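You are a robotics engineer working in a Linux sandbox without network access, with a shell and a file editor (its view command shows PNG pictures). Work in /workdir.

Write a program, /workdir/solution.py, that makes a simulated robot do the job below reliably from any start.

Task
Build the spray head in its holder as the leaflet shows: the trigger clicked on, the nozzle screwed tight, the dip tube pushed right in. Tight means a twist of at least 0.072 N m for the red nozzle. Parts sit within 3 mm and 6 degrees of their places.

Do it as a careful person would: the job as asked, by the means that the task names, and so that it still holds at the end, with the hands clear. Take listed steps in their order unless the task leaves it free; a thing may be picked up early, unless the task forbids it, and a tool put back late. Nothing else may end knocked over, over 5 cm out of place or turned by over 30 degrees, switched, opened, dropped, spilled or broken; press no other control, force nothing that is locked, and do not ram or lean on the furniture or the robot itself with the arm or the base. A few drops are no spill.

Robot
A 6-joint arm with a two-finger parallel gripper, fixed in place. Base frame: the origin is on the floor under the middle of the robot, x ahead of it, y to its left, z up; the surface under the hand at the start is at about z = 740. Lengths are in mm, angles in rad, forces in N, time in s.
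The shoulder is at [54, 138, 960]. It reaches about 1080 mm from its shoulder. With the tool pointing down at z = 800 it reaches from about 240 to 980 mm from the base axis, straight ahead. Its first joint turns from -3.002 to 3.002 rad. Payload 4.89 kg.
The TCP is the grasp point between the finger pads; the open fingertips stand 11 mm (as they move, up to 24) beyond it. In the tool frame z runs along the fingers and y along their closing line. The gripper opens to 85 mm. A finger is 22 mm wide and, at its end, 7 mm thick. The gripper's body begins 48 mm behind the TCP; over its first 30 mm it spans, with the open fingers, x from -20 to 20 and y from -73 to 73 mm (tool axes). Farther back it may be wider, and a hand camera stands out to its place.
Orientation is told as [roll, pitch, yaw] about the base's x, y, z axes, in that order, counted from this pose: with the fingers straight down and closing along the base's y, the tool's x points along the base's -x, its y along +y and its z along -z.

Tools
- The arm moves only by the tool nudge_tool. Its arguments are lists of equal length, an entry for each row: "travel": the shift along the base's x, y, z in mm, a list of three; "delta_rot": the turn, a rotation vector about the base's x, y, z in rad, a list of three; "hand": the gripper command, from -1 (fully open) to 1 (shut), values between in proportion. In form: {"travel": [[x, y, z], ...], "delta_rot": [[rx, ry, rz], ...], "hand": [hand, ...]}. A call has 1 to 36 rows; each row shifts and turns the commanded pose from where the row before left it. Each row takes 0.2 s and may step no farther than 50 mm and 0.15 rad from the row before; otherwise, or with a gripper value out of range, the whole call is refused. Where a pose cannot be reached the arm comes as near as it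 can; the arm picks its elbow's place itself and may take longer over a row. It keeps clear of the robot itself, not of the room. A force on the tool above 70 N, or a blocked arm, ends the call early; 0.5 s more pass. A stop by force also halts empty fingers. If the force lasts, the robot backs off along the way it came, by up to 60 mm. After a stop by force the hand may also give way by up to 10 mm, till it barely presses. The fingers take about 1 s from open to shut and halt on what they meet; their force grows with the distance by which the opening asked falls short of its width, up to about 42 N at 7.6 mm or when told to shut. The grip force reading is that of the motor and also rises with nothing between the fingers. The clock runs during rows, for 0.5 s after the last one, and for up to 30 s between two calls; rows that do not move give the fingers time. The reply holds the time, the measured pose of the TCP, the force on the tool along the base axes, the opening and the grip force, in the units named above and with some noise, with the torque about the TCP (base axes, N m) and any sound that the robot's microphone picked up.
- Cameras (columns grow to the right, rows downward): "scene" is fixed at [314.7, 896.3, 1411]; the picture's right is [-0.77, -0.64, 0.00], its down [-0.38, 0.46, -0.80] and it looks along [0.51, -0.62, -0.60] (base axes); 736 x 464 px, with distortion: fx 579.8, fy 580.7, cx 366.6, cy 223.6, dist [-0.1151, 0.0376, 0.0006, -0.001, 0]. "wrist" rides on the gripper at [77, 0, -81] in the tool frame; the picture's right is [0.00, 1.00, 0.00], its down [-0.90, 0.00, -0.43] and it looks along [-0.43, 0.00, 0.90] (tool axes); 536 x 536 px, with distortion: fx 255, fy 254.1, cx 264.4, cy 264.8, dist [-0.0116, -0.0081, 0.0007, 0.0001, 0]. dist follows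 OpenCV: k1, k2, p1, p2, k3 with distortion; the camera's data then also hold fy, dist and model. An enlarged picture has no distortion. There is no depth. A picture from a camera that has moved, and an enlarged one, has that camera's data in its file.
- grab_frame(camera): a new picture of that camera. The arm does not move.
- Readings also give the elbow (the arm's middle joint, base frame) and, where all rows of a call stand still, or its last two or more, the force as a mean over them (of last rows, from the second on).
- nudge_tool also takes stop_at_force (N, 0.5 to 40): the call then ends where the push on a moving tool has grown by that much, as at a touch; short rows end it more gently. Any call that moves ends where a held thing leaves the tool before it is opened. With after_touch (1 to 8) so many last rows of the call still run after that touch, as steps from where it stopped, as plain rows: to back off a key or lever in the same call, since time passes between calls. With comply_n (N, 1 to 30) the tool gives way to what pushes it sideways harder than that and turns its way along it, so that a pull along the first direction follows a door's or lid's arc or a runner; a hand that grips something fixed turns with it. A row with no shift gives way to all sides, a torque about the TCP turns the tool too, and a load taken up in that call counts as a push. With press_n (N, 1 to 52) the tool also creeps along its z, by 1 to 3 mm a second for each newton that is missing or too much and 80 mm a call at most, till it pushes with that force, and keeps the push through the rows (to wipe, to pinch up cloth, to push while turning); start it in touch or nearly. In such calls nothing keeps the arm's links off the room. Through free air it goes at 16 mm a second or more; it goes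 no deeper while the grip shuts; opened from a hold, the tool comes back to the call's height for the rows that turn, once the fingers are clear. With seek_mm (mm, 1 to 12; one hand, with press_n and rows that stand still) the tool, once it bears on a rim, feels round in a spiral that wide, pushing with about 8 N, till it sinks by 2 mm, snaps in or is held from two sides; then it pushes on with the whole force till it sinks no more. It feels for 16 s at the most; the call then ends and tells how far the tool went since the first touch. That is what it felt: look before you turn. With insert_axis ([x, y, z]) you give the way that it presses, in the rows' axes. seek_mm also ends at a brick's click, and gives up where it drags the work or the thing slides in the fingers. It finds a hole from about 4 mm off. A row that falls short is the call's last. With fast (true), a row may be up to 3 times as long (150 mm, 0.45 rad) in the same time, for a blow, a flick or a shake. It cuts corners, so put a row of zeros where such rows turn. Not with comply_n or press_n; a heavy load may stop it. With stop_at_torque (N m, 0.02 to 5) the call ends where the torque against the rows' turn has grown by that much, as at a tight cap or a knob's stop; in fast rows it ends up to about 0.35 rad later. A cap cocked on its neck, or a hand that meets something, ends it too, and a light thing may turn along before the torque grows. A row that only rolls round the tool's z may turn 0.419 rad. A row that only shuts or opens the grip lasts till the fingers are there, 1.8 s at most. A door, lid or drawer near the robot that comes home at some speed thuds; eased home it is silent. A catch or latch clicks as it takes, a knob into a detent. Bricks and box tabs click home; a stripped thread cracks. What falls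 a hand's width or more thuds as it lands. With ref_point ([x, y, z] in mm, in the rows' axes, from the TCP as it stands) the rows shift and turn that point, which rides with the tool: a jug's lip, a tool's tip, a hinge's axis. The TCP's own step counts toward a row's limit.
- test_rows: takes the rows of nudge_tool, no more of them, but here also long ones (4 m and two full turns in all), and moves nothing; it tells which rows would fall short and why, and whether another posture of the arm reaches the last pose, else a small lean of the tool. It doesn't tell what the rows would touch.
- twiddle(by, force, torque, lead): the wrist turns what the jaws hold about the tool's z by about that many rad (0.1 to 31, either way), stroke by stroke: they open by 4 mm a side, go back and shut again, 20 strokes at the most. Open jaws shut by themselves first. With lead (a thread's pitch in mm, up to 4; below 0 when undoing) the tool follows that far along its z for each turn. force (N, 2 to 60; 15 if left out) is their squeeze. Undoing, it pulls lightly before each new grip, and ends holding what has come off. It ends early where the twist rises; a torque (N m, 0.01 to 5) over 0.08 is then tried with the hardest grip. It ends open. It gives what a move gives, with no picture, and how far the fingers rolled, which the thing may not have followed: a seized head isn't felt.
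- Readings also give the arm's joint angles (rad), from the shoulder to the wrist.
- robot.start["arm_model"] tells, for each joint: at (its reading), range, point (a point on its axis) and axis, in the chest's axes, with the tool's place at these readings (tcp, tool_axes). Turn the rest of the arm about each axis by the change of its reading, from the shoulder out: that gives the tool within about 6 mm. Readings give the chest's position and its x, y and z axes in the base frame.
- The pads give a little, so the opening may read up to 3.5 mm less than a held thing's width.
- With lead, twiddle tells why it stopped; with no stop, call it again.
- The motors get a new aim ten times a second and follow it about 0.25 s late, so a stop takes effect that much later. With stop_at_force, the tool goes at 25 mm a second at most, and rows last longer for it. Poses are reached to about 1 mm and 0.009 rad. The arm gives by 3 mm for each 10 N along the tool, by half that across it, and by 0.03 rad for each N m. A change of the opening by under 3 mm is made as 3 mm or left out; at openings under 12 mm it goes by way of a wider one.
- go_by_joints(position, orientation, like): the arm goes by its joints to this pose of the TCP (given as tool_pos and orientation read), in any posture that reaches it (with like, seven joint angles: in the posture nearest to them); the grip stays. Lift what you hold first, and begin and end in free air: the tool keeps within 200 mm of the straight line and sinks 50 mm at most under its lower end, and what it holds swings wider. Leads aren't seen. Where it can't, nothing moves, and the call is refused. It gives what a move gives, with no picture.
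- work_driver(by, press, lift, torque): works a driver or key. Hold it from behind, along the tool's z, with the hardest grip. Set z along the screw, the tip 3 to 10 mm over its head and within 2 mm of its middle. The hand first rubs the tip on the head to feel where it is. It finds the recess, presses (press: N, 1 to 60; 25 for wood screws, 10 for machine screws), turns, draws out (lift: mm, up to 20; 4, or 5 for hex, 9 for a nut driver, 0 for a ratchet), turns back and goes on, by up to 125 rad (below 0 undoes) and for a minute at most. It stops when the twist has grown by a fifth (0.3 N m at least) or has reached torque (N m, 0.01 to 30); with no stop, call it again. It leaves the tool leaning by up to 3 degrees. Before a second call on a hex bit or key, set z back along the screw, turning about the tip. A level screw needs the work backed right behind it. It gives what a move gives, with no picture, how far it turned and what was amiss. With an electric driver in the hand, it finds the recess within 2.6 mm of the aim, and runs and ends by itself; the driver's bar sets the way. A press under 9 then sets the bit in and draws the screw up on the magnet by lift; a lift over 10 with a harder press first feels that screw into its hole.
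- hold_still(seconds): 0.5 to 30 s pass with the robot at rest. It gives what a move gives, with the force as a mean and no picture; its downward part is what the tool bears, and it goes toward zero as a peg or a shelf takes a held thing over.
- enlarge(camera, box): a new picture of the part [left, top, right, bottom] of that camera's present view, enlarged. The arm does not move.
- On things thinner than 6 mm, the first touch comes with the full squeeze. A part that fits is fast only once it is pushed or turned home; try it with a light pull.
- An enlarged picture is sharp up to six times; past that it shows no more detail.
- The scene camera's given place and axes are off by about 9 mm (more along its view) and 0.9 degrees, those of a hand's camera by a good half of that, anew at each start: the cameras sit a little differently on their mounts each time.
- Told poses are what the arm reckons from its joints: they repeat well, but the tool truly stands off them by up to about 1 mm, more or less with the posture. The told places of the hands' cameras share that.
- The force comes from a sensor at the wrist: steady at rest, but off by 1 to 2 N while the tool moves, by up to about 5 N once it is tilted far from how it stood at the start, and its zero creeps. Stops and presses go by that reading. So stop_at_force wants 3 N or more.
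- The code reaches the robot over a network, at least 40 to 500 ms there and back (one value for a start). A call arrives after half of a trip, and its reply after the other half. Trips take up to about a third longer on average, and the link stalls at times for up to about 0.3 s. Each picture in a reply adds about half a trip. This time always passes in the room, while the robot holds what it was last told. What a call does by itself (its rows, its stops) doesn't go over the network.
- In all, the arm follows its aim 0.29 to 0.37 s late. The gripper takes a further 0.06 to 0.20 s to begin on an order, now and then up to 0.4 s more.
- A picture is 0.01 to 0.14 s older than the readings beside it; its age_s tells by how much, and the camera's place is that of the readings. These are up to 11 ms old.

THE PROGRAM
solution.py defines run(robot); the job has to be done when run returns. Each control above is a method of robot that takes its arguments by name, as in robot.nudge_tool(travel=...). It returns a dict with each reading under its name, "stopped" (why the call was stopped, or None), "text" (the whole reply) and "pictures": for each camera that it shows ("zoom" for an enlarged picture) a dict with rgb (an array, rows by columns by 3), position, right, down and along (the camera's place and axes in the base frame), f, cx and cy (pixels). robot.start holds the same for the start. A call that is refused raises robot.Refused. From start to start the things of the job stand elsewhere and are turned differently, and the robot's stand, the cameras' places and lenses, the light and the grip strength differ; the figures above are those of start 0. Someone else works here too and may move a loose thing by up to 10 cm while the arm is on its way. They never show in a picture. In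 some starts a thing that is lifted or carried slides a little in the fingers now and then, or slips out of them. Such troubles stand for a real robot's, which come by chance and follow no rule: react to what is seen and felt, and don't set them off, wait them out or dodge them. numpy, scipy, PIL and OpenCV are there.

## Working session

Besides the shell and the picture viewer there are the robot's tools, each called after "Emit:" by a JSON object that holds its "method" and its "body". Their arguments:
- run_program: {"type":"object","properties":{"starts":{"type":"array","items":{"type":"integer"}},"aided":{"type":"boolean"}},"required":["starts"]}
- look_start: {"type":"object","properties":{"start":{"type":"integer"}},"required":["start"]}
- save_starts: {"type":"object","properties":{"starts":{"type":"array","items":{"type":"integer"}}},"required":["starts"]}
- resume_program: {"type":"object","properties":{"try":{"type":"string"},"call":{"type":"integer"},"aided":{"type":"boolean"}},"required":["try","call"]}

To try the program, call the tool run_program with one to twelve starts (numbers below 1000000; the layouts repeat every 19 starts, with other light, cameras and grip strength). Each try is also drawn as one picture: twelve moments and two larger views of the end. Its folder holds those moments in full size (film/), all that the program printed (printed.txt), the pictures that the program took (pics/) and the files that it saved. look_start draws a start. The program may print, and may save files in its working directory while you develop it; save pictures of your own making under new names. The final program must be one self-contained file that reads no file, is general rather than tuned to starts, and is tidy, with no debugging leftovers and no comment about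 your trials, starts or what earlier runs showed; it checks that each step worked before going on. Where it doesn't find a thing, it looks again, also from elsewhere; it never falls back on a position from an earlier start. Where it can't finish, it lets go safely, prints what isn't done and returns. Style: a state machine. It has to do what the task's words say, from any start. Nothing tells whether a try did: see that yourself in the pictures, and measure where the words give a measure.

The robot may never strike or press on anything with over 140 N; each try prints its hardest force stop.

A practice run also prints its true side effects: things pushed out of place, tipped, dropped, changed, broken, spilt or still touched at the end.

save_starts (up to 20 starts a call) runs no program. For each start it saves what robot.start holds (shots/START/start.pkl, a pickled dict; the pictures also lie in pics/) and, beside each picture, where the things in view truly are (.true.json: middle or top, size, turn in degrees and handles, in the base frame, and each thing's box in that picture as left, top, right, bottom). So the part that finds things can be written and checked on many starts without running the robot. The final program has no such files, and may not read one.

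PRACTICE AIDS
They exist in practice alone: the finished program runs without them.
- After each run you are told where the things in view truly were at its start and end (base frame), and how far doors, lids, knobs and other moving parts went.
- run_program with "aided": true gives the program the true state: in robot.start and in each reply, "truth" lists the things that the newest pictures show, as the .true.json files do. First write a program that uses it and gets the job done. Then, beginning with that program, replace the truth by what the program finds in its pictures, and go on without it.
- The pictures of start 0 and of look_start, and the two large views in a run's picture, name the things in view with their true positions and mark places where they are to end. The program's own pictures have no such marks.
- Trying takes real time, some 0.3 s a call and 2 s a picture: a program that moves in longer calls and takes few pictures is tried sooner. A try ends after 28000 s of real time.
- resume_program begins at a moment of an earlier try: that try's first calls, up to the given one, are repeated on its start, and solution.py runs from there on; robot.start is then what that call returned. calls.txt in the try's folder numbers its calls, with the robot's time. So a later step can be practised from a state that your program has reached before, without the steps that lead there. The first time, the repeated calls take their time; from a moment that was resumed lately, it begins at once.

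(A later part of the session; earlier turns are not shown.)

```bash
cd /workdir; cat src/f_job.py
```

```text
# ---------------------------------------------------------------- the job

# seat: the part's final pose on its base. Counted out along the seat's z, it stands free of the base at clear,
# has entered it at entered and is set on at loose. mouth: the piece of the base that it is lined up with.
Step = namedtuple("Step", "part base seat clear entered loose mouth")
CYLINDER_MOUTH, BARREL_MOUTH = (CYLINDER_TOP[:3, 3], 15), (BARREL_TOP[:3, 3], 14)
BODY_SEAT = shift(-77.2, 0, 25.2)
STEPS = [
    Step("body", "holder", BODY_SEAT, 10, 2, 0, None),
    Step("spring", "body", shift(24, 0, 20), 24, 21, 17.8, CYLINDER_MOUTH),
    Step("piston", "body", shift(24, 0, 33.6), 10.4, 6, 0, CYLINDER_MOUTH),
    Step("trigger", "body", shift(11.5, 0, 46.4), 25.6, 6, 1.2, BARREL_MOUTH),
    Step("pin", "body", shift(0, 0, 57.7), 14.3, 7, 0, BARREL_MOUTH),
    Step("nozzle", "body", shift(0, 0, 60), 18, 7.2, 4.7, BARREL_MOUTH),
    Step("tube", "holder", BODY_SEAT @ COLLAR @ shift(0, 0, 8), 27, 7.5, 5, None),
]
CAMERA_SIDES = {"trigger": (-1, 0, 0), "tube": (0, 0, 1)}  # in the part's frame: from where the camera sees most
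SIDESTEPS = [(0, 0), (0, -0.7), (0, 0.7), (1, 0), (-1, 0), (0, -1.4), (0, 1.4), (1.8, 0.4), (-1.8, -0.4)]
BODY_SIDESTEPS = [(0.4, 0), (1.2, 0), (-0.4, 0), (2, 0), (-1.2, 0), (0.8, 1), (0.8, -1), (-0.4, 1), (-0.4, -1)]
STANDPOINTS = [((0, 0), (70, 95), (70, -95)), ((20, 25), (120, 40), (20, -70))]  # of the camera: back, left
OPEN = 85.0
THREAD_LENGTH, THREAD_PITCH, NOZZLE_TORQUE = 4.0, 2.0, 0.12
POOR = -2  # the merit of a hold that is only taken for want of any other
MOST_DETOURS = 14  # setbacks and changes of grip, for each part


class Job:
    """The state machine: each state is a method that returns the next one."""

    def __init__(self, robot):
        self.arm = Arm(robot)
        self.world = World()
        self.built = []
        self.held = None                # the part's pose in the hand's frame
        self.slack = 0                  # how far off that may be, once the part has slid
        self.hold = self.place = None   # where the part is gripped, and where it is let go
        self.for_seat = False           # whether that place is its seat
        self.fastened = False           # whether its click, twist or push has been felt
        self.stroke = None              # the first and the last hand pose of a shove
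        self.board_known = self.holder_known = False
        self.detours = self.surveys = 0

    def run(self):
        state = self.calibrate
        state = getattr(self, 'resumed', state)  #DBG
        while state:
            dstate(self, state)  #DBG
            try:
                state = state()
            except (Setback, self.arm.robot.Refused, ValueError, LookupError, cv2.error) as setback:
                dtrace(setback)  #DBG
                last_resorts = {self.give_up: self.set_free, self.set_free: None}
                state = last_resorts.get(state, self.after_setback(setback, self.recover))

    def after_setback(self, what, state):
        """The state to go on with, unless too much has gone wrong."""
        print(f"setback: {what}")
        dbg(f"setback: {what}")  #DBG
        self.detours += 1
        return state if self.detours <= MOST_DETOURS else self.give_up

    @property
    def step(self):
        return STEPS[len(self.built)] if len(self.built) < len(STEPS) else None

    @property
    def seat(self):
        return self.world.poses[self.step.base] @ self.step.seat

    @property
    def from_seat(self):
        """Where the held part is, counted from its seat; z runs out of the seat."""
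        middle = SHAPES[self.step.part].middle
        return apply(inv(self.seat) @ self.arm.pose @ self.held, middle) - middle

    @property
    def fastening(self):
        """The state that makes the part fast, or None if it only lies in its seat."""
        return {"trigger": self.click_trigger, "nozzle": self.screw_nozzle, "tube": self.push_tube}.get(self.step.part)

    @property
    def loose_things(self):
        return [name for name in KINDS if name not in self.built and (self.held is None or name != self.step.part)]

    @property
    def gripping(self):
        return self.held is not None and self.arm.width > 1.2

    @property
    def width_as_planned(self):
        return -3.8 < self.arm.width - self.hold.grasp.width < 2

    @property
    def on_thread(self):
        """Whether the held part is the nozzle and has met its thread: a pull would now lift the whole head."""
        return (self.step.part == "nozzle" and "body" in self.world.poses and norm(self.from_seat[:2]) < 4
                and -10 < self.from_seat[2] < self.step.entered)

    def over_seat(self, out, dx=0.0, dy=0.0):
        """The hand pose that holds the part this far out from its seat."""
        return self.seat @ shift(dx, dy, out) @ self.place.pose @ inv(self.held)

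    # ---- moving and looking

    def boxes(self, opened):
        """The room that the hand takes up to an opening, or else with the part that it holds."""
        if self.held is None:
            return hand_boxes(self.arm.width, max(opened, self.arm.width))
        corners = apply(self.held, SHAPES[self.step.part].corners)
        corners[:, 1] = abs(corners[:, 1])
        part = np.c_[corners.min(0) * (1, 0, 1) - self.slack * np.array((1, 0, 1)), corners.max(0) + self.slack]
        return np.r_[hand_boxes(self.arm.width, self.arm.width), [part.ravel()]]

    def travel(self, goal):
        if self.held is not None and not self.gripping:
            raise Setback("the part has left the fingers")
        self.arm.move(*Space(self.world).route(self.arm.aim, goal, self.boxes(0)))

    def look_at(self, point, radius, height, back=0, left=0):
        self.travel(Space(self.world).viewpoint(point, height, back, left, self.boxes(OPEN)))
        if self.held is None and self.arm.width < OPEN - 3:
            self.arm.set_grip(OPEN)
        return self.arm.look(point, radius)

    def shot(self, view, name, focus=None):
        """A picture and a thing's shape, with the other things marked as standing in the way."""
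        world, view = self.world, copy(view)
        point = world.middle(name) if name in world.poses else self.arm.pose[:3, 3]
        near = [other for other in KINDS if other in world.poses and norm(world.middle(other) - point) < 150]
        view.focus = focus
        view.blockers = view.blockers + [(SHAPES[other], world.poses[other]) for other in near if other != name]
        if self.held is not None and name != self.step.part:
            view.blockers.append((SHAPES[self.step.part], view.hand @ self.held))
        return view, SHAPES[name]

    def look_round(self, point, radius, standpoints=STANDPOINTS[0]):
        return [self.look_at(point, radius, 230, back, left) for back, left in standpoints]

    def identify(self, name, views, point):
        """Sets a thing's pose from close pictures of a point. Returns whether they do show it there."""
        world, shots = self.world, [self.shot(view, name) for view in views]
        fit = world.examine(name, [view for view, _ in shots], point)
        dbg('study', name, fit.support, pp(fit.pose), 'middle', apply(fit.pose, SHAPES[name].middle), tr(name))  #DBG
        dov(name, [self.shot(view, name)[0] for view in views], [(SHAPES[name], fit.pose)])  #DBG
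        world.put(name, fit.pose)
        shown = fit.support > 0.5 and world.presence(shots, name, fit.pose) > 0.15
        if not (shown and world.in_workplace(world.middle(name))):
            world.dismiss(name, point)
        return name in world.poses

    def study(self, name):
        """Looks at a thing from three sides, and updates its pose and those of its close neighbours."""
        world, shape, point = self.world, SHAPES[name], self.world.middle(name)
        pose, standpoints = world.poses[name], STANDPOINTS[self.detours // 2 % 2]
        for first in standpoints:
            wides = [self.look_at(point, shape.radius + 100, 250, *first)]
            world.put(name, pose)
            world.recheck(wides[0], name)
            if name in world.poses:
                break
        else:
            world.dismiss(name, point)
            raise Setback(f"the {name} is not where it was")
        neighbours = [other for other in self.loose_things if other in world.poses and other not in (name, "holder")]
        for other in neighbours:
            if wides[0].sees(apply(world.poses[other], SHAPES[other].corners)).mean() > 0.6:
                world.recheck(wides[0], other)
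        point, radius = world.middle(name), shape.radius + 8
        close = [other for other in neighbours
                 if other in world.poses and name != "holder" and world.distance(name, other) < 40]
        views = [self.arm.look(point, radius)]
        for back, left in [standpoint for standpoint in standpoints if standpoint != first]:
            views.append(self.look_at(point, radius, 220, back, left))
            wides += [self.arm.look(point, shape.radius + 80)] if close else []
        if not self.identify(name, views, point):
            raise Setback(f"what looked like the {name} is something else")
        for other in close:
            fit = world.settle(other, wides, world.poses[other])
            if fit.support - world.unlikeliness(other, fit.pose) > 0.6:
                world.put(other, fit.pose)

    def confirm(self, view, name, focus=None):
        """Corrects a thing's place on its level from one close picture; it must not have moved far."""
        pose = self.world.poses[name]
        if focus and len(self.shot(view, name, focus)[0].edges(SHAPES[name], pose, 450)[0]) < 40:
            focus = None
        turns = focus is None and not (KINDS[name].is_round and abs(pose[2, 2]) > 0.7)
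        fit = locate([self.shot(view, name, focus)], pose, (2, 2, 0, 0, 0, 0.02 * turns))
        dbg('confirm', name, focus is not None, round(fit.support, 2), (fit.pose - pose)[:3, 3], rotvec(fit.pose @ inv(pose))[2])  #DBG
        dov('confirm' + name, [self.shot(view, name, focus)[0]], [(SHAPES[name], fit.pose)])  #DBG
        if fit.support < 0.45:
            raise Setback(f"the {name} has moved")
        self.world.put(name, fit.pose)

    def check_in_hand(self):
        """Measures how the part sits between the pads: as it was gripped, or slid and tipped."""
        name, shape = self.step.part, SHAPES[self.step.part]
        views = [self.arm.look(apply(self.arm.pose @ self.held, middle), radius + 12)
                 for middle, radius in shape.ends or [(shape.middle, shape.radius)]]
        shots = [(self.shot(view, name)[0].in_frame(view.hand), shape) for view in views]
        firm = best_fit(method(shots, self.held, (2, 0.3, 0, 0.01, 0, 0.004)) for method in (refine, locate))
        slid = locate(shots, firm.pose, (1, 0.3, 5, 0.01, 0.15, 0.004))
        for fit in (firm, slid):  #DBG
            dbg('in hand', name, round(fit.support, 2), apply(fit.pose, shape.middle) - apply(self.held, shape.middle), rotvec(fit.pose @ inv(self.held)))  #DBG
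        fit = slid if slid.support > firm.support + 1.5 / shape.radius else firm  # a small part's depth is unsure
        dov('hand' + name, [s[0] for s in shots], [(shape, fit.pose)])  #DBG
        if fit.support < 0.45 or not self.width_as_planned:
            self.slack = 10 + shape.radius * (1 / 3 if self.width_as_planned else 0.8)
            raise Setback(f"the {name} is not held as planned")
        self.held = fit.pose

    def line_up(self, wanted, measure):
        """Brings the hand to the pose that wanted() gives, which each call of measure() makes more exact."""
        for _ in range(3):
            before = wanted()
            measure()
            dbg('line up', (wanted() - before)[:3, 3], rotvec(wanted() @ inv(before)))  #DBG
            self.arm.move(wanted())
            if norm((wanted() - before)[:3, 3]) < 1.2:
                break

    def let_go(self, pose):
        """Opens the fingers round a part that now rests at this pose, and draws them clear of it."""
        name, arm = self.step.part, self.arm
        arm.set_grip(self.place.opening)
        self.held, self.slack = None, 0
        self.world.put(name, pose)
        if arm.feel(-arm.aim[:3, 2] * Space(self.world).standoff(arm.aim, self.place.opening), 4) > 2:
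            raise Setback(f"the fingers caught on the {name}")

    def draw_out(self):
        """Takes the held part off its seat, if it is on it, along the way in."""
        step, arm = self.step, self.arm
        if step.base in self.world.poses and norm(self.from_seat[:2]) < 6 and -10 < self.from_seat[2] < step.clear + 2:
            if arm.feel(self.seat[:3, 2] * max(step.clear + 3 - self.from_seat[2], 1), 2) > 2:
                raise Setback(f"the {step.part} is stuck")

    def retreat(self):
        """Lifts the hand clear of everything, with the part if it still has it."""
        arm = self.arm
        if self.gripping and self.on_thread:
            self.let_go(self.seat)
        elif self.gripping:
            self.draw_out()
        elif self.held is not None:
            name, point = self.step.part, apply(arm.pose @ self.held, SHAPES[self.step.part].middle)
            self.world.put(name, self.world.standing(name, KINDS[name].stances[0], point))
            self.held, self.slack = None, 0
        elif arm.pose[2, 3] < BOARD_Z + 120:
            arm.feel(-arm.aim[:3, 2] * 25, 4)
        rise = np.clip(BOARD_Z + 160 - arm.pose[2, 3], 2, 15 if self.slack else 80)
        too_far = max(posture(raised(arm.aim, rise)).stretch - 805, 0)
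        arm.feel(UP * rise + too_far * unit((SHOULDER - arm.aim[:3, 3]) * (1, 1, 0)), 4)

    def resting_place(self):
        """The best place to put the held part down: where it was taken from, if the hand is still over that."""
        name, space = self.step.part, Space(self.world)
        if self.slack and norm((self.arm.pose @ self.held - self.hold.pose)[:2, 3]) < 8:
            return self.hold
        for stance in KINDS[name].stances:
            places = [place for pose in space.resting_poses(name, stance, self.arm.pose[:3, 3])
                      for place in space.releases(name, pose, self.hold.grasp)]
            if places:
                return max(places, key=lambda place: place.merit)
        raise Setback(f"there is no place to put the {name} down")

    def seat_places(self, space, grasps):
        """The holds at the seat that these grasps allow. Their poses are counted from the seat."""
        name, lifted = self.step.part, raised(self.seat @ shift(0, 0, self.step.loose), 1.5)
        poses = [pose for pose in likenesses(name, lifted) if pose[:3, 2] @ lifted[:3, 2] > 0.9]
        places = space.holds(poses, [grasp for grasp in grasps if grasp.fits], 1.0)
        places = [place for place in places if place.grasp.hand[:3, 0] @ CAMERA_SIDES.get(name, 0 * UP) >= 0] or places
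        return [place._replace(pose=inv(lifted) @ place.pose) for place in places]
< truncated lines 276-287 >
...  shots.append((view, pads(self.arm.width)))
        rough = search(shots, np.eye(4), (14, 12, 16, 0, 0, 0), 4)
        fit = refine(shots, rough, (10, 10, 10, 0.03, 0.03, 0.03), (9, 7, 5, 3, 2.5, 2.5))
        dbg('calibration', fit.support)  #DBG
        if fit.support < 0.7:
            raise Setback("the pads do not show clearly")
        self.arm.mount = inv(fit.pose) @ self.arm.mount
        return self.find_board

    def find_board(self):
        self.world.put("board", board_in_scene(self.arm.robot.grab_frame(camera="scene")["pictures"]["scene"]).pose)
        return self.survey

    def survey(self):
        """Looks over the whole workplace for the things that are missing, each time from other places."""
        world = self.world
        radius = 150 + 20 * min(self.surveys, 2)
        height, back, left = [(320, 30, 0), (300, 90, 60), (340, 0, -60)][self.surveys % 3]
        self.surveys += 1
        tiles = [(-100, -240), (-100, 0), (-100, 240), (90, 240), (90, 0), (90, -240)]
        views = [self.look_at(apply(world.poses["board"], (x, y, 0)), radius, height, back, left) for x, y in tiles]
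        if not self.board_known:
            world.learn_fixtures(views)
            self.board_known = True
        world.scan(views, [name for name in self.loose_things if name not in world.poses])
        dbg('survey', {n: world.middle(n).round() for n in world.poses})  #DBG
        for name in ("holder", self.step.part):
            if name in self.loose_things and name not in world.poses:
                raise Setback(f"the {name} is not to be seen")
        return self.find

    def search_head(self):
        """Looks for a lost part on top of the head, before the whole workplace is searched."""
        name, shape = self.step.part, SHAPES[self.step.part]
        point = self.world.perch(name, self.look_round(self.world.middle("body"), 90))
        if point is None:
            return self.survey
        self.world.put(name, shift(*point - shape.middle))
        return self.plan if self.identify(name, self.look_round(point, shape.radius + 12), point) else self.survey

    def find(self):
        if not self.step:
            return self.finish
        for name in ["holder"] * (not self.holder_known) + [self.step.part] * (self.held is None):
            if name not in self.world.poses:
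                return self.search_head if self.built and name != "holder" else self.survey
            self.study(name)
            self.holder_known = True
        return self.plan if self.held is None else self.replan

    def plan(self):
        """Chooses a grasp with which the part can be built in, or else a place where it can be gripped anew."""
        name = self.step.part
        space, poses = Space(self.world, name), likenesses(name, self.world.poses[name])
        places = self.seat_places(space, GRASPS[name])
        pairs = [(hold, place) for place in places for hold in space.holds(poses, [place.grasp]) if hold.merit > POOR]
        self.for_seat = bool(pairs)
        if not pairs:
            holds = [hold for hold in space.holds(poses, GRASPS[name]) if hold.merit > POOR]
            self.stroke = space.shove(name) if not holds and self.detours < MOST_DETOURS / 2 else None
            if self.stroke:
                return self.shove
            holds = holds or space.holds(poses, GRASPS[name], 0.2)
            pairs = space.regrasps(name, holds, [place.grasp for place in places])
        if not pairs:
            self.world.dismiss(name, self.world.middle(name))
            raise Setback(f"there is no room to grip the {name}")
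        self.hold, self.place = max(pairs, key=lambda pair: pair[0].merit + pair[1].merit)
        dbg('plan', self.for_seat, [g is self.hold.grasp for g in GRASPS[name]].index(True), self.hold.merit, self.hold.opening, pp(self.hold.pose @ self.hold.grasp.hand), self.place.merit, pp(self.place.pose @ self.place.grasp.hand))  #DBG
        return self.pick

    def replan(self):
        """With the part in the hand after a setback: tries its seat once more, or else puts it down."""
        places = self.seat_places(Space(self.world), [self.hold.grasp]) if self.for_seat and not self.slack else []
        self.for_seat = False
        self.place = places[0] if places else self.resting_place()
        return self.carry if places else self.put_down

    def shove(self):
        """Pushes a part that lies too close to something else out into the open."""
        name, arm, (first, last) = self.step.part, self.arm, self.stroke
        standoff = Space(self.world).standoff(first, 0)
        dbg('shove', pp(first), pp(last))  #DBG
        self.detours += 1
        self.world.snags.append(first)
        arm.set_grip(0)
        self.travel(backed(first, standoff))
        if arm.feel(first[:3, 2] * standoff, 3) > 1.5:
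            raise Setback(f"the fingers met something on the way down to the {name}")
        arm.follow(between(arm.aim, last, 2.5), stop_at_force=12)
        self.world.put(name, shift(*0.5 * (last - first)[:3, 3]) @ self.world.poses[name])
        arm.feel(-first[:3, 2] * (standoff + 10), 4)
        return self.find

    def pick(self):
        name, arm, world, hold = self.step.part, self.arm, self.world, self.hold
        world.put(name, hold.pose)
        space, hand, wide = Space(world), hold.pose @ hold.grasp.hand, hold.opening + 10
        lift = max(1.4 - space.over_ground(hand, hand_boxes(hold.grasp.width, hold.opening)), 0)
        standoff = space.standoff(hand, wide)

        def ready():
            return backed(raised(world.poses[name] @ hold.grasp.hand, lift), standoff)

        arm.set_grip(wide)
        self.travel(ready())
        self.line_up(ready, lambda: self.confirm(arm.look(world.middle(name), SHAPES[name].radius + 8), name))
        arm.set_grip(hold.opening)
        short = arm.feel(hand[:3, 2] * standoff, 3)
        if short > 2.5:
            world.snags.append(hand)
            raise Setback(f"the fingers met something on the way down to the {name}")
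        arm.set_grip(0)
        dbg('gripped', arm.width, 'of', hold.grasp.width, 'short', short, 'standoff', standoff, arm.force, arm.reading['ft_torque'])  #DBG
        if not self.width_as_planned:
            world.snags.append(hand)
            arm.set_grip(hold.opening)
            raise Setback(f"the {name} is not between the fingers")
        self.held, self.fastened = inv(backed(ready(), short - standoff)) @ world.poses[name], False
        world.forget(name)
        if self.for_seat and self.on_thread:
            return self.screw_nozzle
        self.draw_out()
        if arm.feel(UP * 25, 5) > 2:
            raise Setback(f"the {name} is caught on something")
        return self.carry if self.for_seat else self.put_down

    def put_down(self):
        """Rests the part on the board, to be gripped anew."""
        arm, hand = self.arm, self.place.pose @ inv(self.held)
        self.detours += 1
        if self.place is not self.hold:
            self.travel(raised(hand, 12 + SHAPES[self.step.part].radius / 4 + self.slack))
        if not arm.feel(-UP * max((arm.aim - hand)[2, 3] - 7, 1), 3):
            arm.feel(-UP * (20 + self.slack), 1)
        dbg('put down', (arm.pose @ self.held - self.place.pose)[:3, 3])  #DBG
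        self.let_go(self.place.pose)
        return self.find if self.detours <= MOST_DETOURS else self.give_up

    def carry(self):
        """Brings the part over its seat and lines it up there."""
        step, arm = self.step, self.arm
        lift, radius = {"body": (5, 45), "trigger": (5, 45), "tube": (40, 130)}.get(step.part, (5, 30))

        def ready():
            return raised(self.over_seat(step.clear + 3), lift)

        def measure():
            self.check_in_hand()
            self.confirm(arm.look(apply(self.seat, (0, 0, step.clear)), radius), step.base, step.mouth)

        self.check_in_hand()
        self.travel(raised(ready(), 25))
        if arm.feel(-UP * 25, 3) > 1.5:
            raise Setback(f"the {step.part} met something above its seat")
        self.line_up(ready, measure)
        return self.lay_tube if step.part == "tube" else self.insert

    def lay_tube(self):
        """Lowers the tube into the guide's slot. Where it lands on the funnel, it is tried a little to the side."""
        arm, holder, out = self.arm, self.world.poses["holder"], 19  # the tip is under the trigger by then
        if arm.feel(-UP * 28, 3) > 1.5:
            raise Setback("the tube met something above the guide")
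        for aside in (0, 0.8, -0.8, 1.6, -1.6, 2.4, -2.4):
            self.world.put("holder", holder @ shift(0, aside, 0))
            arm.move(raised(self.over_seat(out), 12))
            short = arm.feel(-UP * 12)
            dbg('lay', aside, short, arm.force)  #DBG
            if short < 1.2:
                return self.insert
            arm.move(raised(self.over_seat(out), 12))
        raise Setback("the tube does not go into the guide")

    def insert(self):
        """Eases the part in. Where it lands on a rim, it is lifted off and tried a little to the side."""
        step, arm, way = self.step, self.arm, -self.seat[:3, 2]
        out, arm.clicks = self.from_seat[2], 0
        for dx, dy in BODY_SIDESTEPS if step.part == "body" else SIDESTEPS:
            arm.move(self.over_seat(out, dx, dy))
            arm.feel(way * (out - step.loose + 2.5 * (step.part != "spring")), 1)
            dbg('insert', dx, dy, 0, 'out', self.from_seat[2], arm.force)  #DBG
            if not self.gripping:
                raise Setback("the part has left the fingers")
            if self.from_seat[2] < step.entered:
                return self.fastening or self.release
            out = step.clear + 3
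            arm.move(self.over_seat(out, dx, dy), step=4)
            self.check_in_hand()
        raise Setback(f"the {step.part} does not go in")

    def click_trigger(self):
        if not self.arm.clicks:
            self.arm.press(-self.seat[:3, 2], 32, 5)
        self.fastened = self.arm.clicks > 0
        return self.release

    def screw_nozzle(self):
        """Screws the nozzle tight. A twist that comes much too early means that it is cocked."""
        to_go = min(self.from_seat[2], THREAD_LENGTH)
        went = self.arm.screw(2 * THREAD_LENGTH, THREAD_PITCH, NOZZLE_TORQUE)
        dbg('screw', to_go, went)  #DBG
        self.fastened = went is not None and went > to_go - THREAD_LENGTH / 2
        return self.release

    def push_tube(self):
        """Pushes the tube to the bottom of its socket, with less force than would slide the holder."""
        self.fastened = self.arm.press(-self.seat[:3, 2], 7, 10)
        return self.release

    def release(self):
        self.let_go(self.seat)
        return self.inspect

    def inspect(self):
        """Makes sure by pictures that the part sits in its place. If it sits badly, it is fitted anew."""
        step, world = self.step, self.world
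        name, shape = step.part, SHAPES[step.part]
        world.put(name, self.seat)
        for standpoints in STANDPOINTS:
            views = self.look_round(world.middle(name), shape.radius + 12, standpoints)
            base = locate([self.shot(view, step.base) for view in views], world.poses[step.base], (2, 2, 0, 0, 0, 0.02))
            dbg('base', base.support, (base.pose - world.poses[step.base])[:3, 3], rotvec(base.pose @ inv(world.poses[step.base]))[2])  #DBG
            if base.support > 0.5:
                world.put(step.base, base.pose)
            shots, home = [self.shot(view, name) for view in views], self.seat
            fit = locate(shots, home, (2.5, 2.5, 2.5, 0.03, 0.03, 0.03), 20)
            offset = inv(home) @ fit.pose
            across, along = np.split(apply(offset, shape.middle) - shape.middle, [2])
            dbg('AFTER', name, fit.support, world.presence(shots, name, fit.pose), across, along, np.arccos(offset[2, 2]), self.fastened, tr(name), tr('body'))  #DBG
            dov('after' + name, [s[0] for s in shots], [(shape, fit.pose)])  #DBG
            if ((self.fastened or not self.fastening) and world.presence(shots, name, fit.pose) > 0.42
                    and norm(across) < 3 and -4.5 < along[0] < 2.2 + home[2, 2] and offset[2, 2] > np.cos(0.1)):
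                world.mount(name, step.base, fit.pose)
                self.built.append(name)
                self.detours = 0
                return self.find
        fits = [locate(shots, home @ shift(0, 0, out), (4, 4, 4, 0.2, 0.2, 0.1)) for out in (3, 8, 13)]
        fit = max([fit] + fits, key=lambda fit: world.presence(shots, name, fit.pose))
        if world.presence(shots, name, fit.pose) > 0.42:
            world.put(name, fit.pose)
            return self.after_setback(f"the {name} is not home", self.plan)
        world.put(name, world.standing(name, KINDS[name].stances[0], world.middle(name)))
        self.holder_known = False
        return self.after_setback(f"the {name} is not in its place", self.find)

    def finish(self):
        """A last look at the whole head."""
        views = [self.look_at(self.world.middle("body"), 70, 260, 70, left) for left in (95, -95)]
        amiss = []
        for name in ("body", "trigger", "nozzle"):
            shots = [self.shot(view, name) for view in views]
            fit = locate(shots, self.world.poses[name], (2, 2, 1, 0, 0, 0.02))
            dbg('FINAL', name, fit.support, self.world.presence(shots, name, fit.pose), tr(name))  #DBG
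            if self.world.presence(shots, name, fit.pose) < 0.42:
                amiss.append(name)
        dbg('FINAL', tr('holder'), tr('tube'))  #DBG
        print("not done, out of place: " + ", ".join(amiss) if amiss else "done: the spray head is built")

    def recover(self):
        """Gets the hand into free air.

        A part that has slid in the fingers is put down first. One that was lost over its seat may have fallen into it.
        """
        step = self.step
        over_seat = self.held is not None and step.base in self.world.poses and norm(self.from_seat[:2]) < 15
        if self.gripping:
            self.holder_known = False
            if not self.slack:
                self.check_in_hand()
        self.retreat()
        if self.slack:
            return self.replan
        if over_seat and self.held is None:
            return self.inspect
        return self.find if self.board_known else self.calibrate

    def give_up(self):
        print("not done: " + (", ".join(step.part for step in STEPS[len(self.built):]) or "the last check"))
        self.retreat()
        if self.held is not None:
            self.place = self.resting_place()
            self.put_down()
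            self.retreat()

    def set_free(self):
        """The last resort: lowers what the hand holds until it rests, lets go and moves clear."""
        if self.gripping:
            self.arm.feel(-UP * (self.arm.pose[2, 3] - TABLE_Z), 3)
            self.arm.set_grip(self.hold.opening)
        self.arm.feel(UP * 80, 4)
```

```bash
cd /workdir; sed -n 272,292p src/f_job.py; cat src/d_arm.py; cat dev/ed.py dev/mk.py dev/final.py dev/rep.py
```

```text
        poses = [pose for pose in likenesses(name, lifted) if pose[:3, 2] @ lifted[:3, 2] > 0.9]
        places = space.holds(poses, [grasp for grasp in grasps if grasp.fits], 1.0)
        places = [place for place in places if place.grasp.hand[:3, 0] @ CAMERA_SIDES.get(name, 0 * UP) >= 0] or places
        return [place._replace(pose=inv(lifted) @ place.pose) for place in places]

    # ---- states

    def calibrate(self):
        """Finds where the camera truly sits on the hand, from pictures of the pads."""
        shots = []
        for width in (70, 30):
            self.arm.set_grip(width)
            view = self.arm.look(apply(self.arm.pose, (5, 0, 5)), width / 2 + 22)
            view = view.in_frame(view.hand)
            view.blockers = []
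            shots.append((view, pads(self.arm.width)))
        rough = search(shots, np.eye(4), (14, 12, 16, 0, 0, 0), 4)
        fit = refine(shots, rough, (10, 10, 10, 0.03, 0.03, 0.03), (9, 7, 5, 3, 2.5, 2.5))
        dbg('calibration', fit.support)  #DBG
        if fit.support < 0.7:
            raise Setback("the pads do not show clearly")


# ---------------------------------------------------------------- the arm

SHOULDER = np.array([60.0, 0.0, 960.0])


def hand_command(width):
    return float(np.clip(1 - width / 42.6, -1, 1))


Posture = namedtuple("Posture", "base stretch roll sideways joints")


def posture(hand):
    """Base angle, shoulder-to-wrist distance, wrist roll, sideways lean and wrist joint places for a hand pose."""
    axis = hand[:3, 2]
    wrist = hand[:3, 3] - 242.2 * axis
    base = heading(wrist - SHOULDER) - np.arcsin(134 / max(norm((wrist - SHOULDER)[:2]), 135))
    side = np.array([-np.sin(base), np.cos(base), 0])
    knuckle = unit(np.cross(side, axis))
    level = np.cross(axis, knuckle)
    roll = np.arctan2(np.cross(level, hand[:3, 1]) @ axis, level @ hand[:3, 1])
    joints = wrist + np.cumsum([0 * side, 99.7 * knuckle, -67 * side, -67 * side], 0)
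    return Posture(base, norm(joints[-1] - SHOULDER), roll, axis @ side, joints)


def reachable(hand):
    arm = posture(hand)
    return 300 < arm.stretch < 809 and abs(arm.roll) < 2.95 and abs(arm.sideways) < 0.8 and hand[2, 2] < -0.6


def split(hand):
    """A hand's orientation as a swing of its axis from straight down and a yaw inside the wrist's range."""
    axis = hand[:3, 2]
    swing = np.cross(-UP, axis)
    swing *= angle_between(-UP, axis) / max(norm(swing), 1e-9)
    base, _, roll, *_ = posture(hand)
    yaw = heading(-(turn(*-swing) @ hand)[:3, 0])
    return np.r_[hand[:3, 3], swing, base - roll + wrap(yaw - base + roll)]


def between(start, goal, step, turn_step=0.13):
    """Poses from start (left out) to goal, along a straight line."""
    a, b = split(start), split(goal)
    n = int(np.ceil(max(norm(b[:3] - a[:3]) / step, (norm(b[3:6] - a[3:6]) + abs(b[6] - a[6])) / turn_step, 1)))
    return [shift(*s[:3]) @ turn(*s[3:6]) @ hand_at((0, 0, 0), s[6]) for s in np.linspace(a, b, n + 1)[1:]]


class Arm:
    """Moves in absolute poses, the grip, and the wrist camera."""

    def __init__(self, robot):
        self.robot = robot
        self.reading = robot.start
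        self.aim = self.pose
        self.command = hand_command(self.width)
        self.mount = CAMERA_ON_HAND
        self.clicks = 0
        picture = robot.start["pictures"]["wrist"]
        self.lens = picture["f"], np.array([picture["cx"], picture["cy"]]), np.array(picture["rgb"].shape[1::-1])

    @property
    def pose(self):
        T = shift(*self.reading["tool_pos"])
        T[:3, :3] = Rotation.from_euler("xyz", self.reading["orientation"]).as_matrix()
        return T @ hand_at((0, 0, 0))

    @property
    def width(self):
        return self.reading["width"]

    @property
    def force(self):
        return np.array(self.reading["wrist_force"])

    def follow(self, poses, **options):
        """Runs through the poses, one a row. Returns why the arm stopped early, or None."""
        poses = [shift(*(pose[:3, 3].round(1) - pose[:3, 3])) @ pose for pose in poses]  # rows count in 0.1 mm
        for first in range(0, len(poses), 36):
            part = [self.aim] + poses[first:first + 36]
            self.reading = self.robot.nudge_tool(
                travel=[(b - a)[:3, 3].tolist() for a, b in zip(part, part[1:])],
                delta_rot=[rotvec(b @ inv(a)).tolist() for a, b in zip(part, part[1:])],
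                hand=[self.command] * (len(part) - 1), **options)
            self.clicks += any(sound in str(self.reading.get("heard")) for sound in ("snap", "click"))
            if self.reading["stopped"]:
                self.aim = self.pose
                if "left the tool" in self.reading["stopped"]:
                    raise Setback("the part has left the fingers")
                return self.reading["stopped"]
            self.aim = part[-1]
        return None

    def move(self, *goals, step=40.0):
        """Moves through free air, and makes sure that the hand got there."""
        poses = [self.aim]
        for goal in goals:
            upright = norm((goal - poses[-1])[:2, 3]) < 2
            poses += between(poses[-1], goal, min(step, 15) if upright else step) + [goal]
        stopped = self.follow(poses[1:])
        if stopped or norm((self.pose - goals[-1])[:3, 3]) > 4:
            self.aim = self.pose
            raise Setback(f"a move fell short ({stopped})")
        self.aim = shift(*(0.25 * (self.pose - self.aim)[:3, 3]).round(1)) @ self.aim  # keeps track of any drift

    def give_way(self, way):
        """Takes away the push along a direction."""
        self.follow([shift(*way * ((self.pose - self.aim)[:3, 3] @ way)) @ self.aim])

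    def feel(self, offset, step=1.5):
        """Shifts the hand slowly, as far as the offset or a touch. Returns how far short a touch has left it.

        The force reading is only steady at rest, so a stop counts once a small further push meets resistance.
        """
        start, goal, way, free = self.aim, shift(*offset) @ self.aim, unit(offset), self.force
        for _ in range(5):
            stopped = self.follow(between(self.aim, goal, step) + [goal], stop_at_force=6)
            if stopped:
                self.aim = shift(*(way * ((self.pose - start)[:3, 3] @ way)).round(1)) @ start
                self.follow([shift(*1.3 * way) @ self.aim])
            if (free - self.force) @ way > 2 or norm(free - self.force) > 5:
                self.give_way(way)
                break
            if not stopped or (goal - self.aim)[:3, 3] @ way < 0.3:
                return 0.0
        return max((goal - self.pose)[:3, 3] @ way, 0.0)

    def press(self, way, force, travel):
        """Pushes on in small steps until a click, or up to this force or travel. Returns whether it met the force."""
        start, free, clicks, push = self.pose, self.force, self.clicks, 0.0
        while self.clicks == clicks and push < force and (self.pose - start)[:3, 3] @ way < travel:
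            if self.follow([shift(*way * (0.8 - 0.8 * way[2])) @ self.aim] * 2):
                break
            push = (free - self.force) @ way
            dbg('press', (self.pose - start)[:3, 3], push, self.force, self.reading['ft_torque'], self.width)  #DBG
        self.give_way(way)
        return push >= force

    def screw(self, length, pitch, torque):
        """Screws what is held on, by a length at most. Returns after what length it met the torque, or None."""
        self.reading = self.robot.twiddle(by=2 * np.pi * length / pitch, force=15, torque=torque, lead=pitch)
        dbg('twiddled', {k: self.reading.get(k) for k in ('stopped', 'heard', 'fingers rolled', 'strokes', 'width')})  #DBG
        self.aim, self.command = self.pose, hand_command(self.width)
        tight = "torque asked" in str(self.reading["stopped"])
        return self.reading["fingers rolled"] * pitch / (2 * np.pi) if tight else None

    def set_grip(self, width):
        self.command = hand_command(width)
        self.follow([self.aim])

    def look(self, point, radius):
        """An enlarged picture of a ball round a point."""
        q = apply(inv(self.pose @ self.mount), point)
        f, centre, size = self.lens
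        half = np.clip(f * radius * norm(q) / q[2] ** 2, size.min() / 12, size.min() / 2)
        middle = np.clip(f * q[:2] / q[2] + centre, half, size - half)
        box = [int(round(edge)) for edge in (*(middle - half), *(middle + half))]
        return View(self.robot.enlarge(camera="wrist", box=box)["pictures"]["zoom"], self.mount, self.width)
def sub(f,a,b,n=1):
    f={'a':'src/a_geom.py','b':'src/b_fit.py','c':'src/c_world.py','d':'src/d_arm.py','e':'src/e_plan.py','f':'src/f_job.py'}.get(f,f)
    s=open(f).read(); assert s.count(a)>=1,(f,a)
    assert n!=1 or s.count(a)==1,('ambiguous',f,a)
    open(f,'w').write(s.replace(a,b))
#!/usr/bin/env python3
"""mk.py [-x extra.py] [RUN CALL [state]]: builds solution.py"""
import sys,glob,pickle,base64
a=sys.argv[1:]; extra=[]
while a and a[0]=='-x': extra.append(a[1]); a=a[2:]
src=''.join(open(f).read() for f in sorted(glob.glob('/workdir/src/*.py'))+['/workdir/dev/dbg.py']+extra)
if a:
    S=pickle.load(open(glob.glob(f'/workdir/runs/{a[0]}*/states.pkl')[0],'rb'))
    src+=f"\nRESUME = ({int(a[1])}, {base64.b64encode(S[int(a[1])])!r}, {a[2] if len(a)>2 else None!r})\n"
open('/workdir/solution.py','w').write(src); compile(src,'s','exec')
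#!/usr/bin/env python3
"""builds the clean solution.py"""
import glob,ast,re
src=''.join(l for f in sorted(glob.glob('/workdir/src/*.py')) for l in open(f) if '#DBG' not in l)
src+='\n\ndef run(robot):\n    Job(robot).run()\n'
open('/workdir/solution.py','w').write(src); tree=ast.parse(src)
for n,l in enumerate(src.splitlines(),1):
    if len(l)>120: print('long',n,len(l),l.strip()[:70])
for node in ast.walk(tree):
    names=[node.name] if isinstance(node,(ast.FunctionDef,ast.ClassDef)) else [node.id] if isinstance(node,ast.Name) and isinstance(node.ctx,ast.Store) else [node.attr] if isinstance(node,ast.Attribute) and isinstance(node.ctx,ast.Store) else [a.asname or a.name for a in node.names] if isinstance(node,(ast.Import,ast.ImportFrom)) else []
    for name in names:
        if len(re.findall(r'\b'+re.escape(name)+r'\b',src))<2 and name not in('_','__init__'): print('unused',name)
for fn in ast.walk(tree):
    if isinstance(fn,ast.FunctionDef):
        st={n.id for n in ast.walk(fn) if isinstance(n,ast.Name) and isinstance(n.ctx,ast.Store)}|{a.arg for a in fn.args.args}
        ld={n.id for n in ast.walk(fn) if isinstance(n,ast.Name) and isinstance(n.ctx,ast.Load)}
        if st-ld-{'_','self'}: print('unused local',fn.name,st-ld)
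print(len(src.splitlines()),'lines', re.findall(r'dbg|dov|tr\(|truth|pp\(',src))
#!/usr/bin/env python3
import sys,glob,re,pickle,os,numpy as np
for d in sorted(sum([glob.glob(f'/workdir/runs/{a}*') for a in sys.argv[1:]],[]),key=lambda d:(d.split('/')[-1][:3],int(d.split('start')[-1]))):
    txt=open(d+('/debug.txt' if os.path.exists(d+'/debug.txt') else '/printed.txt')).read(); pr=open(d+'/printed.txt').read().strip().splitlines() or ['']; s=int(d.split('start')[-1])
    lines=txt.strip().splitlines()
    st=re.findall(r'\[(\d+)\] STATE (\w+) (\w*) t=(\d+)',txt)
    print('==',os.path.basename(d),'layout',s%19,'calls',st[-1][0] if st else '','t',st[-1][3] if st else '','| put_downs',[x[2] for x in st if x[1]=='put_down'],'|',[l for l in pr if l.startswith(('done','not done','EXC'))] or pr[-1][:100])
    last=''
    for l in lines:
        m=re.match(r'\[(\d+)\]',l)
        if m: last=m[1]
        if re.match(r'(\[\d+\] )?(setback|HOOK)',l): print('    ',l[:150])
        if re.search('thud|crack',l) : print('    ',l[:150])
    try:
        L=pickle.load(open(d+'/log.pkl','rb')); T={}
        for x in L:
            for t in x[2].get('truth') or []: T[t['name'].split()[-1]]=t
        h=T['holder']; a=np.radians(h['yaw']); R=np.array([[np.cos(a),np.sin(a),0],[-np.sin(a),np.cos(a),0],[0,0,1]])
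        want=dict(body=(-52.2,0,37),spring=(-53.2,0,28),piston=(-53.2,0,47),trigger=(-44.5,0,62),pin=(-77.2,0,69),nozzle=(-77.2,0,72),tube=(48.3,0,17))
        print('     off:',' '.join(f"{k}{(R@(np.array(T[k]['centre'])-h['centre'])-v).round().astype(int)}".replace('  ',' ') for k,v in want.items() if k in T))
    except Exception as e: pass
```

```bash
cd /workdir; cat src/e_plan.py
```

```text
# ---------------------------------------------------------------- grasps and free room

# hand: its pose in the part's frame; fits: whether the part can be built in while held like this;
# flaw: how much less firm it is than a grip in the middle of the pads.
Grasp = namedtuple("Grasp", "hand width fits flaw")
Hold = namedtuple("Hold", "merit pose grasp opening")
SPINS = np.arange(24) * np.pi / 12
BOARD_RIM = np.array([(x, y, -2.5) for x in range(-134, 135, 2) for y in range(-309, 310, 3)
                      if abs(x) == 134 or abs(y) == 309])
REACH = 960  # from the base axis, with the fingers straight down on the board

# Attitudes from which the trigger topples onto its belly, if it is held near its fork.
TOPPLING = [turn(0.8, 0, 0) @ ON_BELLY, turn(-0.8, 0, 0) @ ON_BELLY, turn(0, 1.64, 0)]


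def leaning(lean, spin=0.0):
    return turn(0, 0, spin) @ turn(0, -lean, 0)


def pinches(point, width, frame=UPRIGHT, depth=0.0, offsets=(0,), fits=False):
    """Grasps that come down a frame's z and close along its y, with the fingertips at a depth beyond a point.

    There are two (the camera on either side) for each offset of the pads from that point.
    """
    hand = shift(*point) @ frame @ backed(hand_at((0, 0, 0)), tip_reach(width) - depth)
    return [Grasp(hand @ shift(offset, 0, 0) @ turn(0, 0, side), width, fits and not offset, 1.5 * bool(offset))
            for offset in offsets for side in (0, np.pi)]


def round_grasps(name, length, depth):
    """From above, slanted (to stand it up or lay it down), across and end to end. length: of its thick piece."""
    radius, _, height = SHAPES[name].corners.max(0)
    top, width = (0, 0, length - depth), 2 * radius
    slant, reach, aside = min(9.4, length - 8.8), min(radius - 1.6, 5), length / 2 + 3
    return (pinches(top, width, offsets=(0, 7.5, -7.5), fits=True)[::2]
            + pinches(top, width, leaning(0.35))
            + pinches((radius - 9.2, 0, slant), width, leaning(np.pi / 4))
            + pinches((radius - 9.2, 0, length - slant), width, leaning(3 * np.pi / 4))
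            + pinches((0, 0, length / 2), width, leaning(np.pi / 2), reach, (0, aside, -aside))
            + pinches((radius - 5.7, 0, length / 2 - 4), width, leaning(np.pi / 2 - 0.4))
            + pinches((radius - 5.7, 0, length / 2 + 4), width, leaning(np.pi / 2 + 0.4))
            + pinches((0, 0, height / 2), height, leaning(np.pi / 2) @ turn(0, 0, np.pi / 2), reach, (0, 8, -8)))


def possible(name, grasps):
    """Those grasps in which nothing but the pads touches the part."""
    return [grasp for grasp in grasps
            if box_gap(apply(inv(grasp.hand), SHAPES[name].skin), hand_boxes(grasp.width + 1, grasp.width + 6)) > 0]


GRASPS = {name: possible(name, sum(groups, [])) for name, groups in {
    "body": [pinches((-3, 0, 20), 24, leaning(lean), fits=abs(lean) < 0.4) for lean in np.arange(-8, 8) * 0.39]
    + [pinches((0, 0, z), 15, leaning(lean, spin), depth)
       for z, lean, depth in ((54, 0.4, 0), (54, 0.8, 0), (60, 1.57, 4), (62, 2.3, 5)) for spin in SPINS[::2]]
    + [pinches((53, 0, 16.5), 33, side @ leaning(lean), 5) for side in ON_SIDE + [UPRIGHT] for lean in (-0.6, 0, 0.6)],
    "spring": [round_grasps("spring", 13.6, 6)],
    "piston": [round_grasps("piston", 18, 4.5)],
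    "trigger": [pinches((-8, 0, 4), 23.2, leaning(lean), fits=True) for lean in (0, 0.18, 0.367)]
    + [pinches((-8, 0, 6.6), 23.2, leaning(lean), 2) for lean in (-0.3, 0.9, 1.57, 2.9, 3.34, 3.8)]
    + [pinches((-7, 0, 5), 23.2, leaning(2.49))]
    + [pinches((x, 0, 14.8), 15, leaning(lean), 4) for x in (17, 27) for lean in (-0.2, 0.3, 0.8)]
    + [pinches((x, 0, z), 5.2, leaning(slope) @ side, -1.5)
       for x, z, slope in ((17, 14.8, 0.01), (37.2, 17.4, 0.26)) for side in ON_SIDE],
    "pin": [round_grasps("pin", 20, 4.2)],
    "nozzle": [round_grasps("nozzle", 22, 13)],
    "tube": [pinches((0, 0, z), 6, leaning(np.pi / 2), 3, fits=40 < z < 65)
             for z in (49, 56, 63, 43, 25, 36, 76, 93, 110, 8)]
    + [pinches((0, 0, z), width, leaning(np.pi / 2 + lean), depth) for z, width, lean, depth in (
        (35, 6, 0.45, -1), (35, 6, -0.45, -1), (105, 6, 0.45, 0), (105, 6, -0.45, 0),
        (143, 12.9, 0, 3), (139, 12.9, -0.45, 1), (135, 12.9, -0.8, -2))],
}.items()}


def likenesses(name, pose):
    """The poses in which a part looks the same."""
    if not KINDS[name].is_round:
        return [pose]
    axis = pose[:3, 2]
    ends = [placed(pose[:3, 3], heading(axis), angle_between(axis, UP))]
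    if name in ("spring", "pin"):
        ends.append(ends[0] @ shift(*2 * SHAPES[name].middle) @ turn(np.pi, 0, 0))
    return [end @ turn(0, 0, spin) for end in ends for spin in (SPINS if abs(axis[2]) > 0.5 else [0])]


def effort(hold, place):
    """Grows with the way and the turn from one hold to another."""
    change = split(place.pose @ place.grasp.hand) - split(hold.pose @ hold.grasp.hand)
    return norm(change[:3]) / 200 + 0.4 * abs(change[6])


class Space:
    """The free room between the known things, leaving out the one that is to be handled."""

    def __init__(self, world, without=None):
        self.world = world
        points = np.concatenate([apply(pose, SHAPES[name].skin[::4 if name == "leaflet" else 1])
                                 for name, pose in world.poses.items() if name != without])
        self.points = np.r_[points[points[:, 2] > world.ground(points) + 0.5], apply(world.poses["board"], BOARD_RIM)]

    def over_ground(self, hand, boxes):
        corners = boxes[:, list(product((0, 1), (2, 3), (4, 5)))].reshape(-1, 3)
        corners = apply(hand, np.r_[corners, corners * (1, -1, 1)])
        return (corners[:, 2] - self.world.ground(corners, 2)).min()

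    def gap(self, hand, boxes):
        """How near the hand and the wrist come to the things, up to 15 mm."""
        joints = posture(hand).joints
        tall = self.points[self.points[:, 2] > joints[:, 2].min() - 80]
        wrist = min(norm(tall[:, None] - joints, axis=2).min(initial=80), joints[:, 2].min() - BOARD_Z) - 65
        return min(box_gap(apply(inv(hand), self.points), boxes), wrist)

    def standoff(self, hand, opening):
        """How far the hand must back off along its axis to stand in free air, and be free to rise from there."""
        boxes = hand_boxes(0, opening)
        for distance in range(15, 100, 4):
            if all(self.gap(raised(backed(hand, distance), height), boxes) > 9 for height in (0, 20, 45)):
                return distance
        return 100

    def best_hold(self, poses, grasp, least, sink):
        """The pose at which the hand has most room for this grasp and for coming and going, or None.

        least is the room that will do, and sink how far the fingertips may reach into the ground.
        """
        best = None
        for pose in poses:
            hand = pose @ grasp.hand
            if not (reachable(hand) and reachable(raised(hand, 30)) and reachable(backed(hand, 30))):
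                continue
            arm, lean = posture(hand), angle_between(hand[:3, 2], -UP)
            ease = -grasp.flaw - 0.5 * abs(arm.roll) - 3 * lean - max(0, arm.stretch - 790) / 10
            ease -= 3 * self.world.snags_at(hand)
            ways = [backed(hand, distance) for distance in (0, 7, 16, 30, 55)]
            ways += [raised(hand, height) for height in (10, 25) if lean > 0.1]
            for spare in (9, 5.5):
                opening = max(grasp.width + spare, 13)
                boxes, room = hand_boxes(grasp.width, opening), min(spare, 7)
                enough = max(least, best.merit - ease if best else least)
                if room < enough or self.over_ground(hand, boxes) < -sink:
                    continue
                for way in ways:
                    room = min(room, self.gap(way, boxes)) if room >= enough else room
                if room >= enough:
                    best = Hold(room + ease, pose, grasp, opening)
        return best

    def holds(self, poses, grasps, least=2.0, sink=0.3):
        """The holds that these grasps allow, the best first."""
        holds = [self.best_hold(poses, grasp, least, sink) for grasp in grasps]
        return sorted(filter(None, holds), key=lambda hold: -hold.merit)

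    def lifted(self, poses, boxes, least):
        """A row of poses, raised into one hump that is just clear of the things and least above the ground."""
        count, needs = np.arange(len(poses)), np.array(poses)[:, 2, 3]
        ramps = 20 * (abs(count - count[:, None]) - 1).clip(0)
        while needs.max() < 1100:
            levels = (needs - ramps).max(1)
            levels = np.minimum(np.maximum.accumulate(levels), np.maximum.accumulate(levels[::-1])[::-1])
            way = [raised(pose, level - pose[2, 3]) for pose, level in zip(poses, levels)]
            blocked = [self.over_ground(pose, boxes) < least or self.gap(pose, boxes) < 9 for pose in way]
            if not any(blocked):
                return way
            needs = np.where(blocked, levels + 10, needs)
        return []

    def route(self, start, goal, boxes):
        """The corners of a way that keeps as low as is clear."""
        least = 32 if norm((goal - start)[:2, 3]) > 40 else 8
        reach = max(812, posture(start).stretch, posture(goal).stretch) + 1
        for line in ([start, goal], [start, self.detour(start, goal), goal]):
            poses = [start] + [pose for a, b in zip(line, line[1:]) for pose in between(a, b, 15)]
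            way = self.lifted(poses, boxes, least)
            if way and all(posture(pose).stretch < reach for pose in way):
                steps = np.diff([split(pose) for pose in [start] + way + [goal]], axis=0)
                bends = norm([steps[:-1], steps[1:], steps[1:] - steps[:-1]], axis=2).min(0) > 0.01
                return [pose for pose, bend in zip(way, bends) if bend] + [goal]
        raise Setback("there is no clear way")

    def detour(self, start, goal):
        """A pose half way, drawn toward the robot but not toward the table's edge."""
        poses = [start] + between(start, goal, 15)
        middle = poses[len(poses) // 2]
        room = np.clip(self.world.from_table_edge(middle[:3, 3]) - 110, 0, 90)
        return shift(*unit((SHOULDER - middle[:3, 3]) * (1, 1, 0)) * room) @ middle

    def viewpoint(self, point, height, back, left, boxes):
        """A hand pose from which the camera sees a point; it shifts toward the robot, or else away, as need be."""
        yaw = heading(point - SHOULDER) - 0.15
        for more, lean in product([*range(0, 300, 15), *range(-15, -150, -15)], (0, 0.15, 0.3, 0.45, 0.6)):
            hand = hand_at((0, 0, 0), yaw, lean)
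            eye = apply(placed((*point[:2], BOARD_Z), yaw), (-back - more, left, height))
            hand[:3, 3] = eye - apply(hand, CAMERA_ON_HAND[:3, 3])
            across, down, along = apply(inv(hand @ CAMERA_ON_HAND), point)
            if (-0.62 < down / along < 0.05 and abs(across) < 0.55 * along and reachable(hand)
                    and self.over_ground(hand, boxes) > 40 and self.gap(hand, boxes) > 14):
                return hand
        raise Setback("there is no place to look from")

    def resting_poses(self, name, stance, near):
        """Poses in which a part could rest on the board, with room round it and within easy reach."""
        things = cKDTree(self.points[self.points[:, 2] > BOARD_Z + 1, :2])
        grid = [(x, y, 0) for x in range(-90, 91, 15) for y in range(-260, 261, 15)]
        spots = apply(self.world.poses["board"], grid)
        merit = (np.minimum(things.query(spots[:, :2])[0], 75) - 0.08 * norm(spots - near, axis=1)
                 - 0.5 * (norm(spots[:, :2], axis=1) - 780).clip(0) - (self.world.beyond_board(spots) + 75).clip(0))
        chosen, poses = [], []
        for spot in spots[np.argsort(-merit)]:
            if len(chosen) < 4 and all(norm(spot - other) > 60 for other in chosen):
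                chosen.append(spot)
        for spot, yaw in product(chosen, SPINS[:1] if KINDS[name].is_round and stance is UPRIGHT else SPINS[::2]):
            pose = self.world.standing(name, turn(0, 0, yaw) @ stance, spot)
            points = apply(pose, SHAPES[name].skin[::5])
            if things.query(points[:, :2])[0].min() > 12 and self.world.beyond_board(points).max() < -10:
                poses.append(pose)
        return poses

    def releases(self, name, pose, grasp):
        """The holds at which this grasp can let a part go so that it comes to rest at a pose."""
        holds = self.holds(likenesses(name, pose), [grasp], sink=3.5)
        if holds or name != "trigger" or not np.allclose(pose[2, :3], ON_BELLY[2, :3]) or grasp.hand[0, 3] > 25:
            return holds
        middle, yaw = apply(pose, SHAPES[name].middle), turn(0, 0, heading(pose[:3, 0]))
        tipped = [self.world.standing(name, yaw @ stance, middle) for stance in TOPPLING]
        return [hold._replace(merit=hold.merit - 3) for hold in self.holds(tipped, [grasp])]

    def grippable(self, name, poses, grasps):
        """Pairs of a merit and a pose from which one of the grasps can take the part, the best first."""
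        rated = [(hold.merit, pose) for pose in poses for hold in self.holds(likenesses(name, pose), grasps)[:1]]
        return sorted(rated, key=lambda entry: -entry[0])

    def regrasps(self, name, holds, wanted):
        """Pairs of a hold and a place to put the part down, which lead on to one of the wanted grasps.

        The search runs backward: first the stances that the wanted grasps can take it from, then those one further.
        """
        pending = [self.resting_poses(name, stance, self.world.middle(name)) for stance in KINDS[name].stances]
        while holds and wanted and pending:
            rated = [self.grippable(name, poses, wanted) for poses in pending]
            pending, pairs = [poses for poses, useful in zip(pending, rated) if not useful], []
            for hold in holds:
                if not pairs or hold.merit > pairs[0][0].merit - 2:
                    pairs += [(hold, place._replace(merit=place.merit + merit - effort(hold, place)))
                              for useful in rated for merit, pose in useful[:24]
                              for place in self.releases(name, pose, hold.grasp)]
            if pairs:
                return pairs
            wanted = [grasp for grasp in GRASPS[name]
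                      if any(self.releases(name, pose, grasp) for useful in rated for _, pose in useful[:24:3])]
        return []

    def ways_out(self, name):
        """Where a part might be pushed: a point on it, at the fingertips' height, and its shift. The best first."""
        world, shape, options = self.world, SHAPES[name], []
        skin = apply(world.poses[name], shape.skin)
        low, tall = (cKDTree(self.points[self.points[:, 2] > skin[:, 2].min() + z, :2]) for z in (2, 60))
        targets = apply(world.poses[name], [end for end, _ in shape.ends] or [shape.middle])
        for target, length, angle in product(targets, (14, 26), SPINS):
            way, off = length * np.array((np.cos(angle), np.sin(angle), 0)), norm((skin - target)[:, :2], axis=1)
            clear = [low.query((skin[off < 40] + share * way)[:, :2])[0].min() for share in (0, 0.3, 0.6, 1)]
            goal = target + way
            gaps = [clear[-1] + 4, tall.query(goal[:2])[0] / 2, (REACH - norm(goal[:2])) / 2,
                    world.beyond_board(goal) * np.sign(world.beyond_board(target)), world.from_table_edge(goal) / 2]
            room = len(gaps) / (1 / np.clip(gaps, 1, 60)).sum() - (norm(goal[:2]) - REACH).clip(0) / 10
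            options += [(room - z / 3, (*target[:2], z), way)
                        for z in world.ground(target) + np.array((1.5, 4, 7, 10, 13.5))
                        if z < skin[off < 11, 2].max() - 0.3 and min(clear) > min(clear[0], 3) - 0.5
                        and world.from_table_edge(goal) > min(world.from_table_edge(target), 15)]
        return [option[1:] for option in sorted(options, key=lambda option: -option[0])]

    def shove(self, name):
        """The first and the last pose of shut fingers that push a part out of a corner, or None."""
        skin, boxes = apply(self.world.poses[name], SHAPES[name].skin), hand_boxes(0, 0)
        for (point, way), lean, side in product(self.ways_out(name), (0, 0.2, -0.2, 0.45, -0.45), SPINS[::6]):
            hand = raised(backed(hand_at(point, heading(way) + side, lean), tip_reach(0)), 11 * abs(np.sin(lean)))
            if not reachable(hand):
                continue
            backs = (shift(*-distance * unit(way)) @ hand for distance in range(8, 50, 2))
            first = next((pose for pose in backs if box_gap(apply(inv(pose), skin), boxes) > 2), hand)
            pushes = [shift(*share * way) @ first for share in np.linspace(0, 1.15, 5)]
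            gaps = [box_gap(apply(inv(pose), skin), boxes) for pose in pushes[:3]]
            if gaps[0] > 2 and gaps[2] == 0 and not self.world.snags_at(first) and all(
                    reachable(pose) and self.over_ground(pose, boxes) > 1 and self.gap(pose, boxes) > 1.5
                    for pose in pushes + [backed(first, distance) for distance in (8, 20, 40)]):
                return first, pushes[-1]
        return None
```

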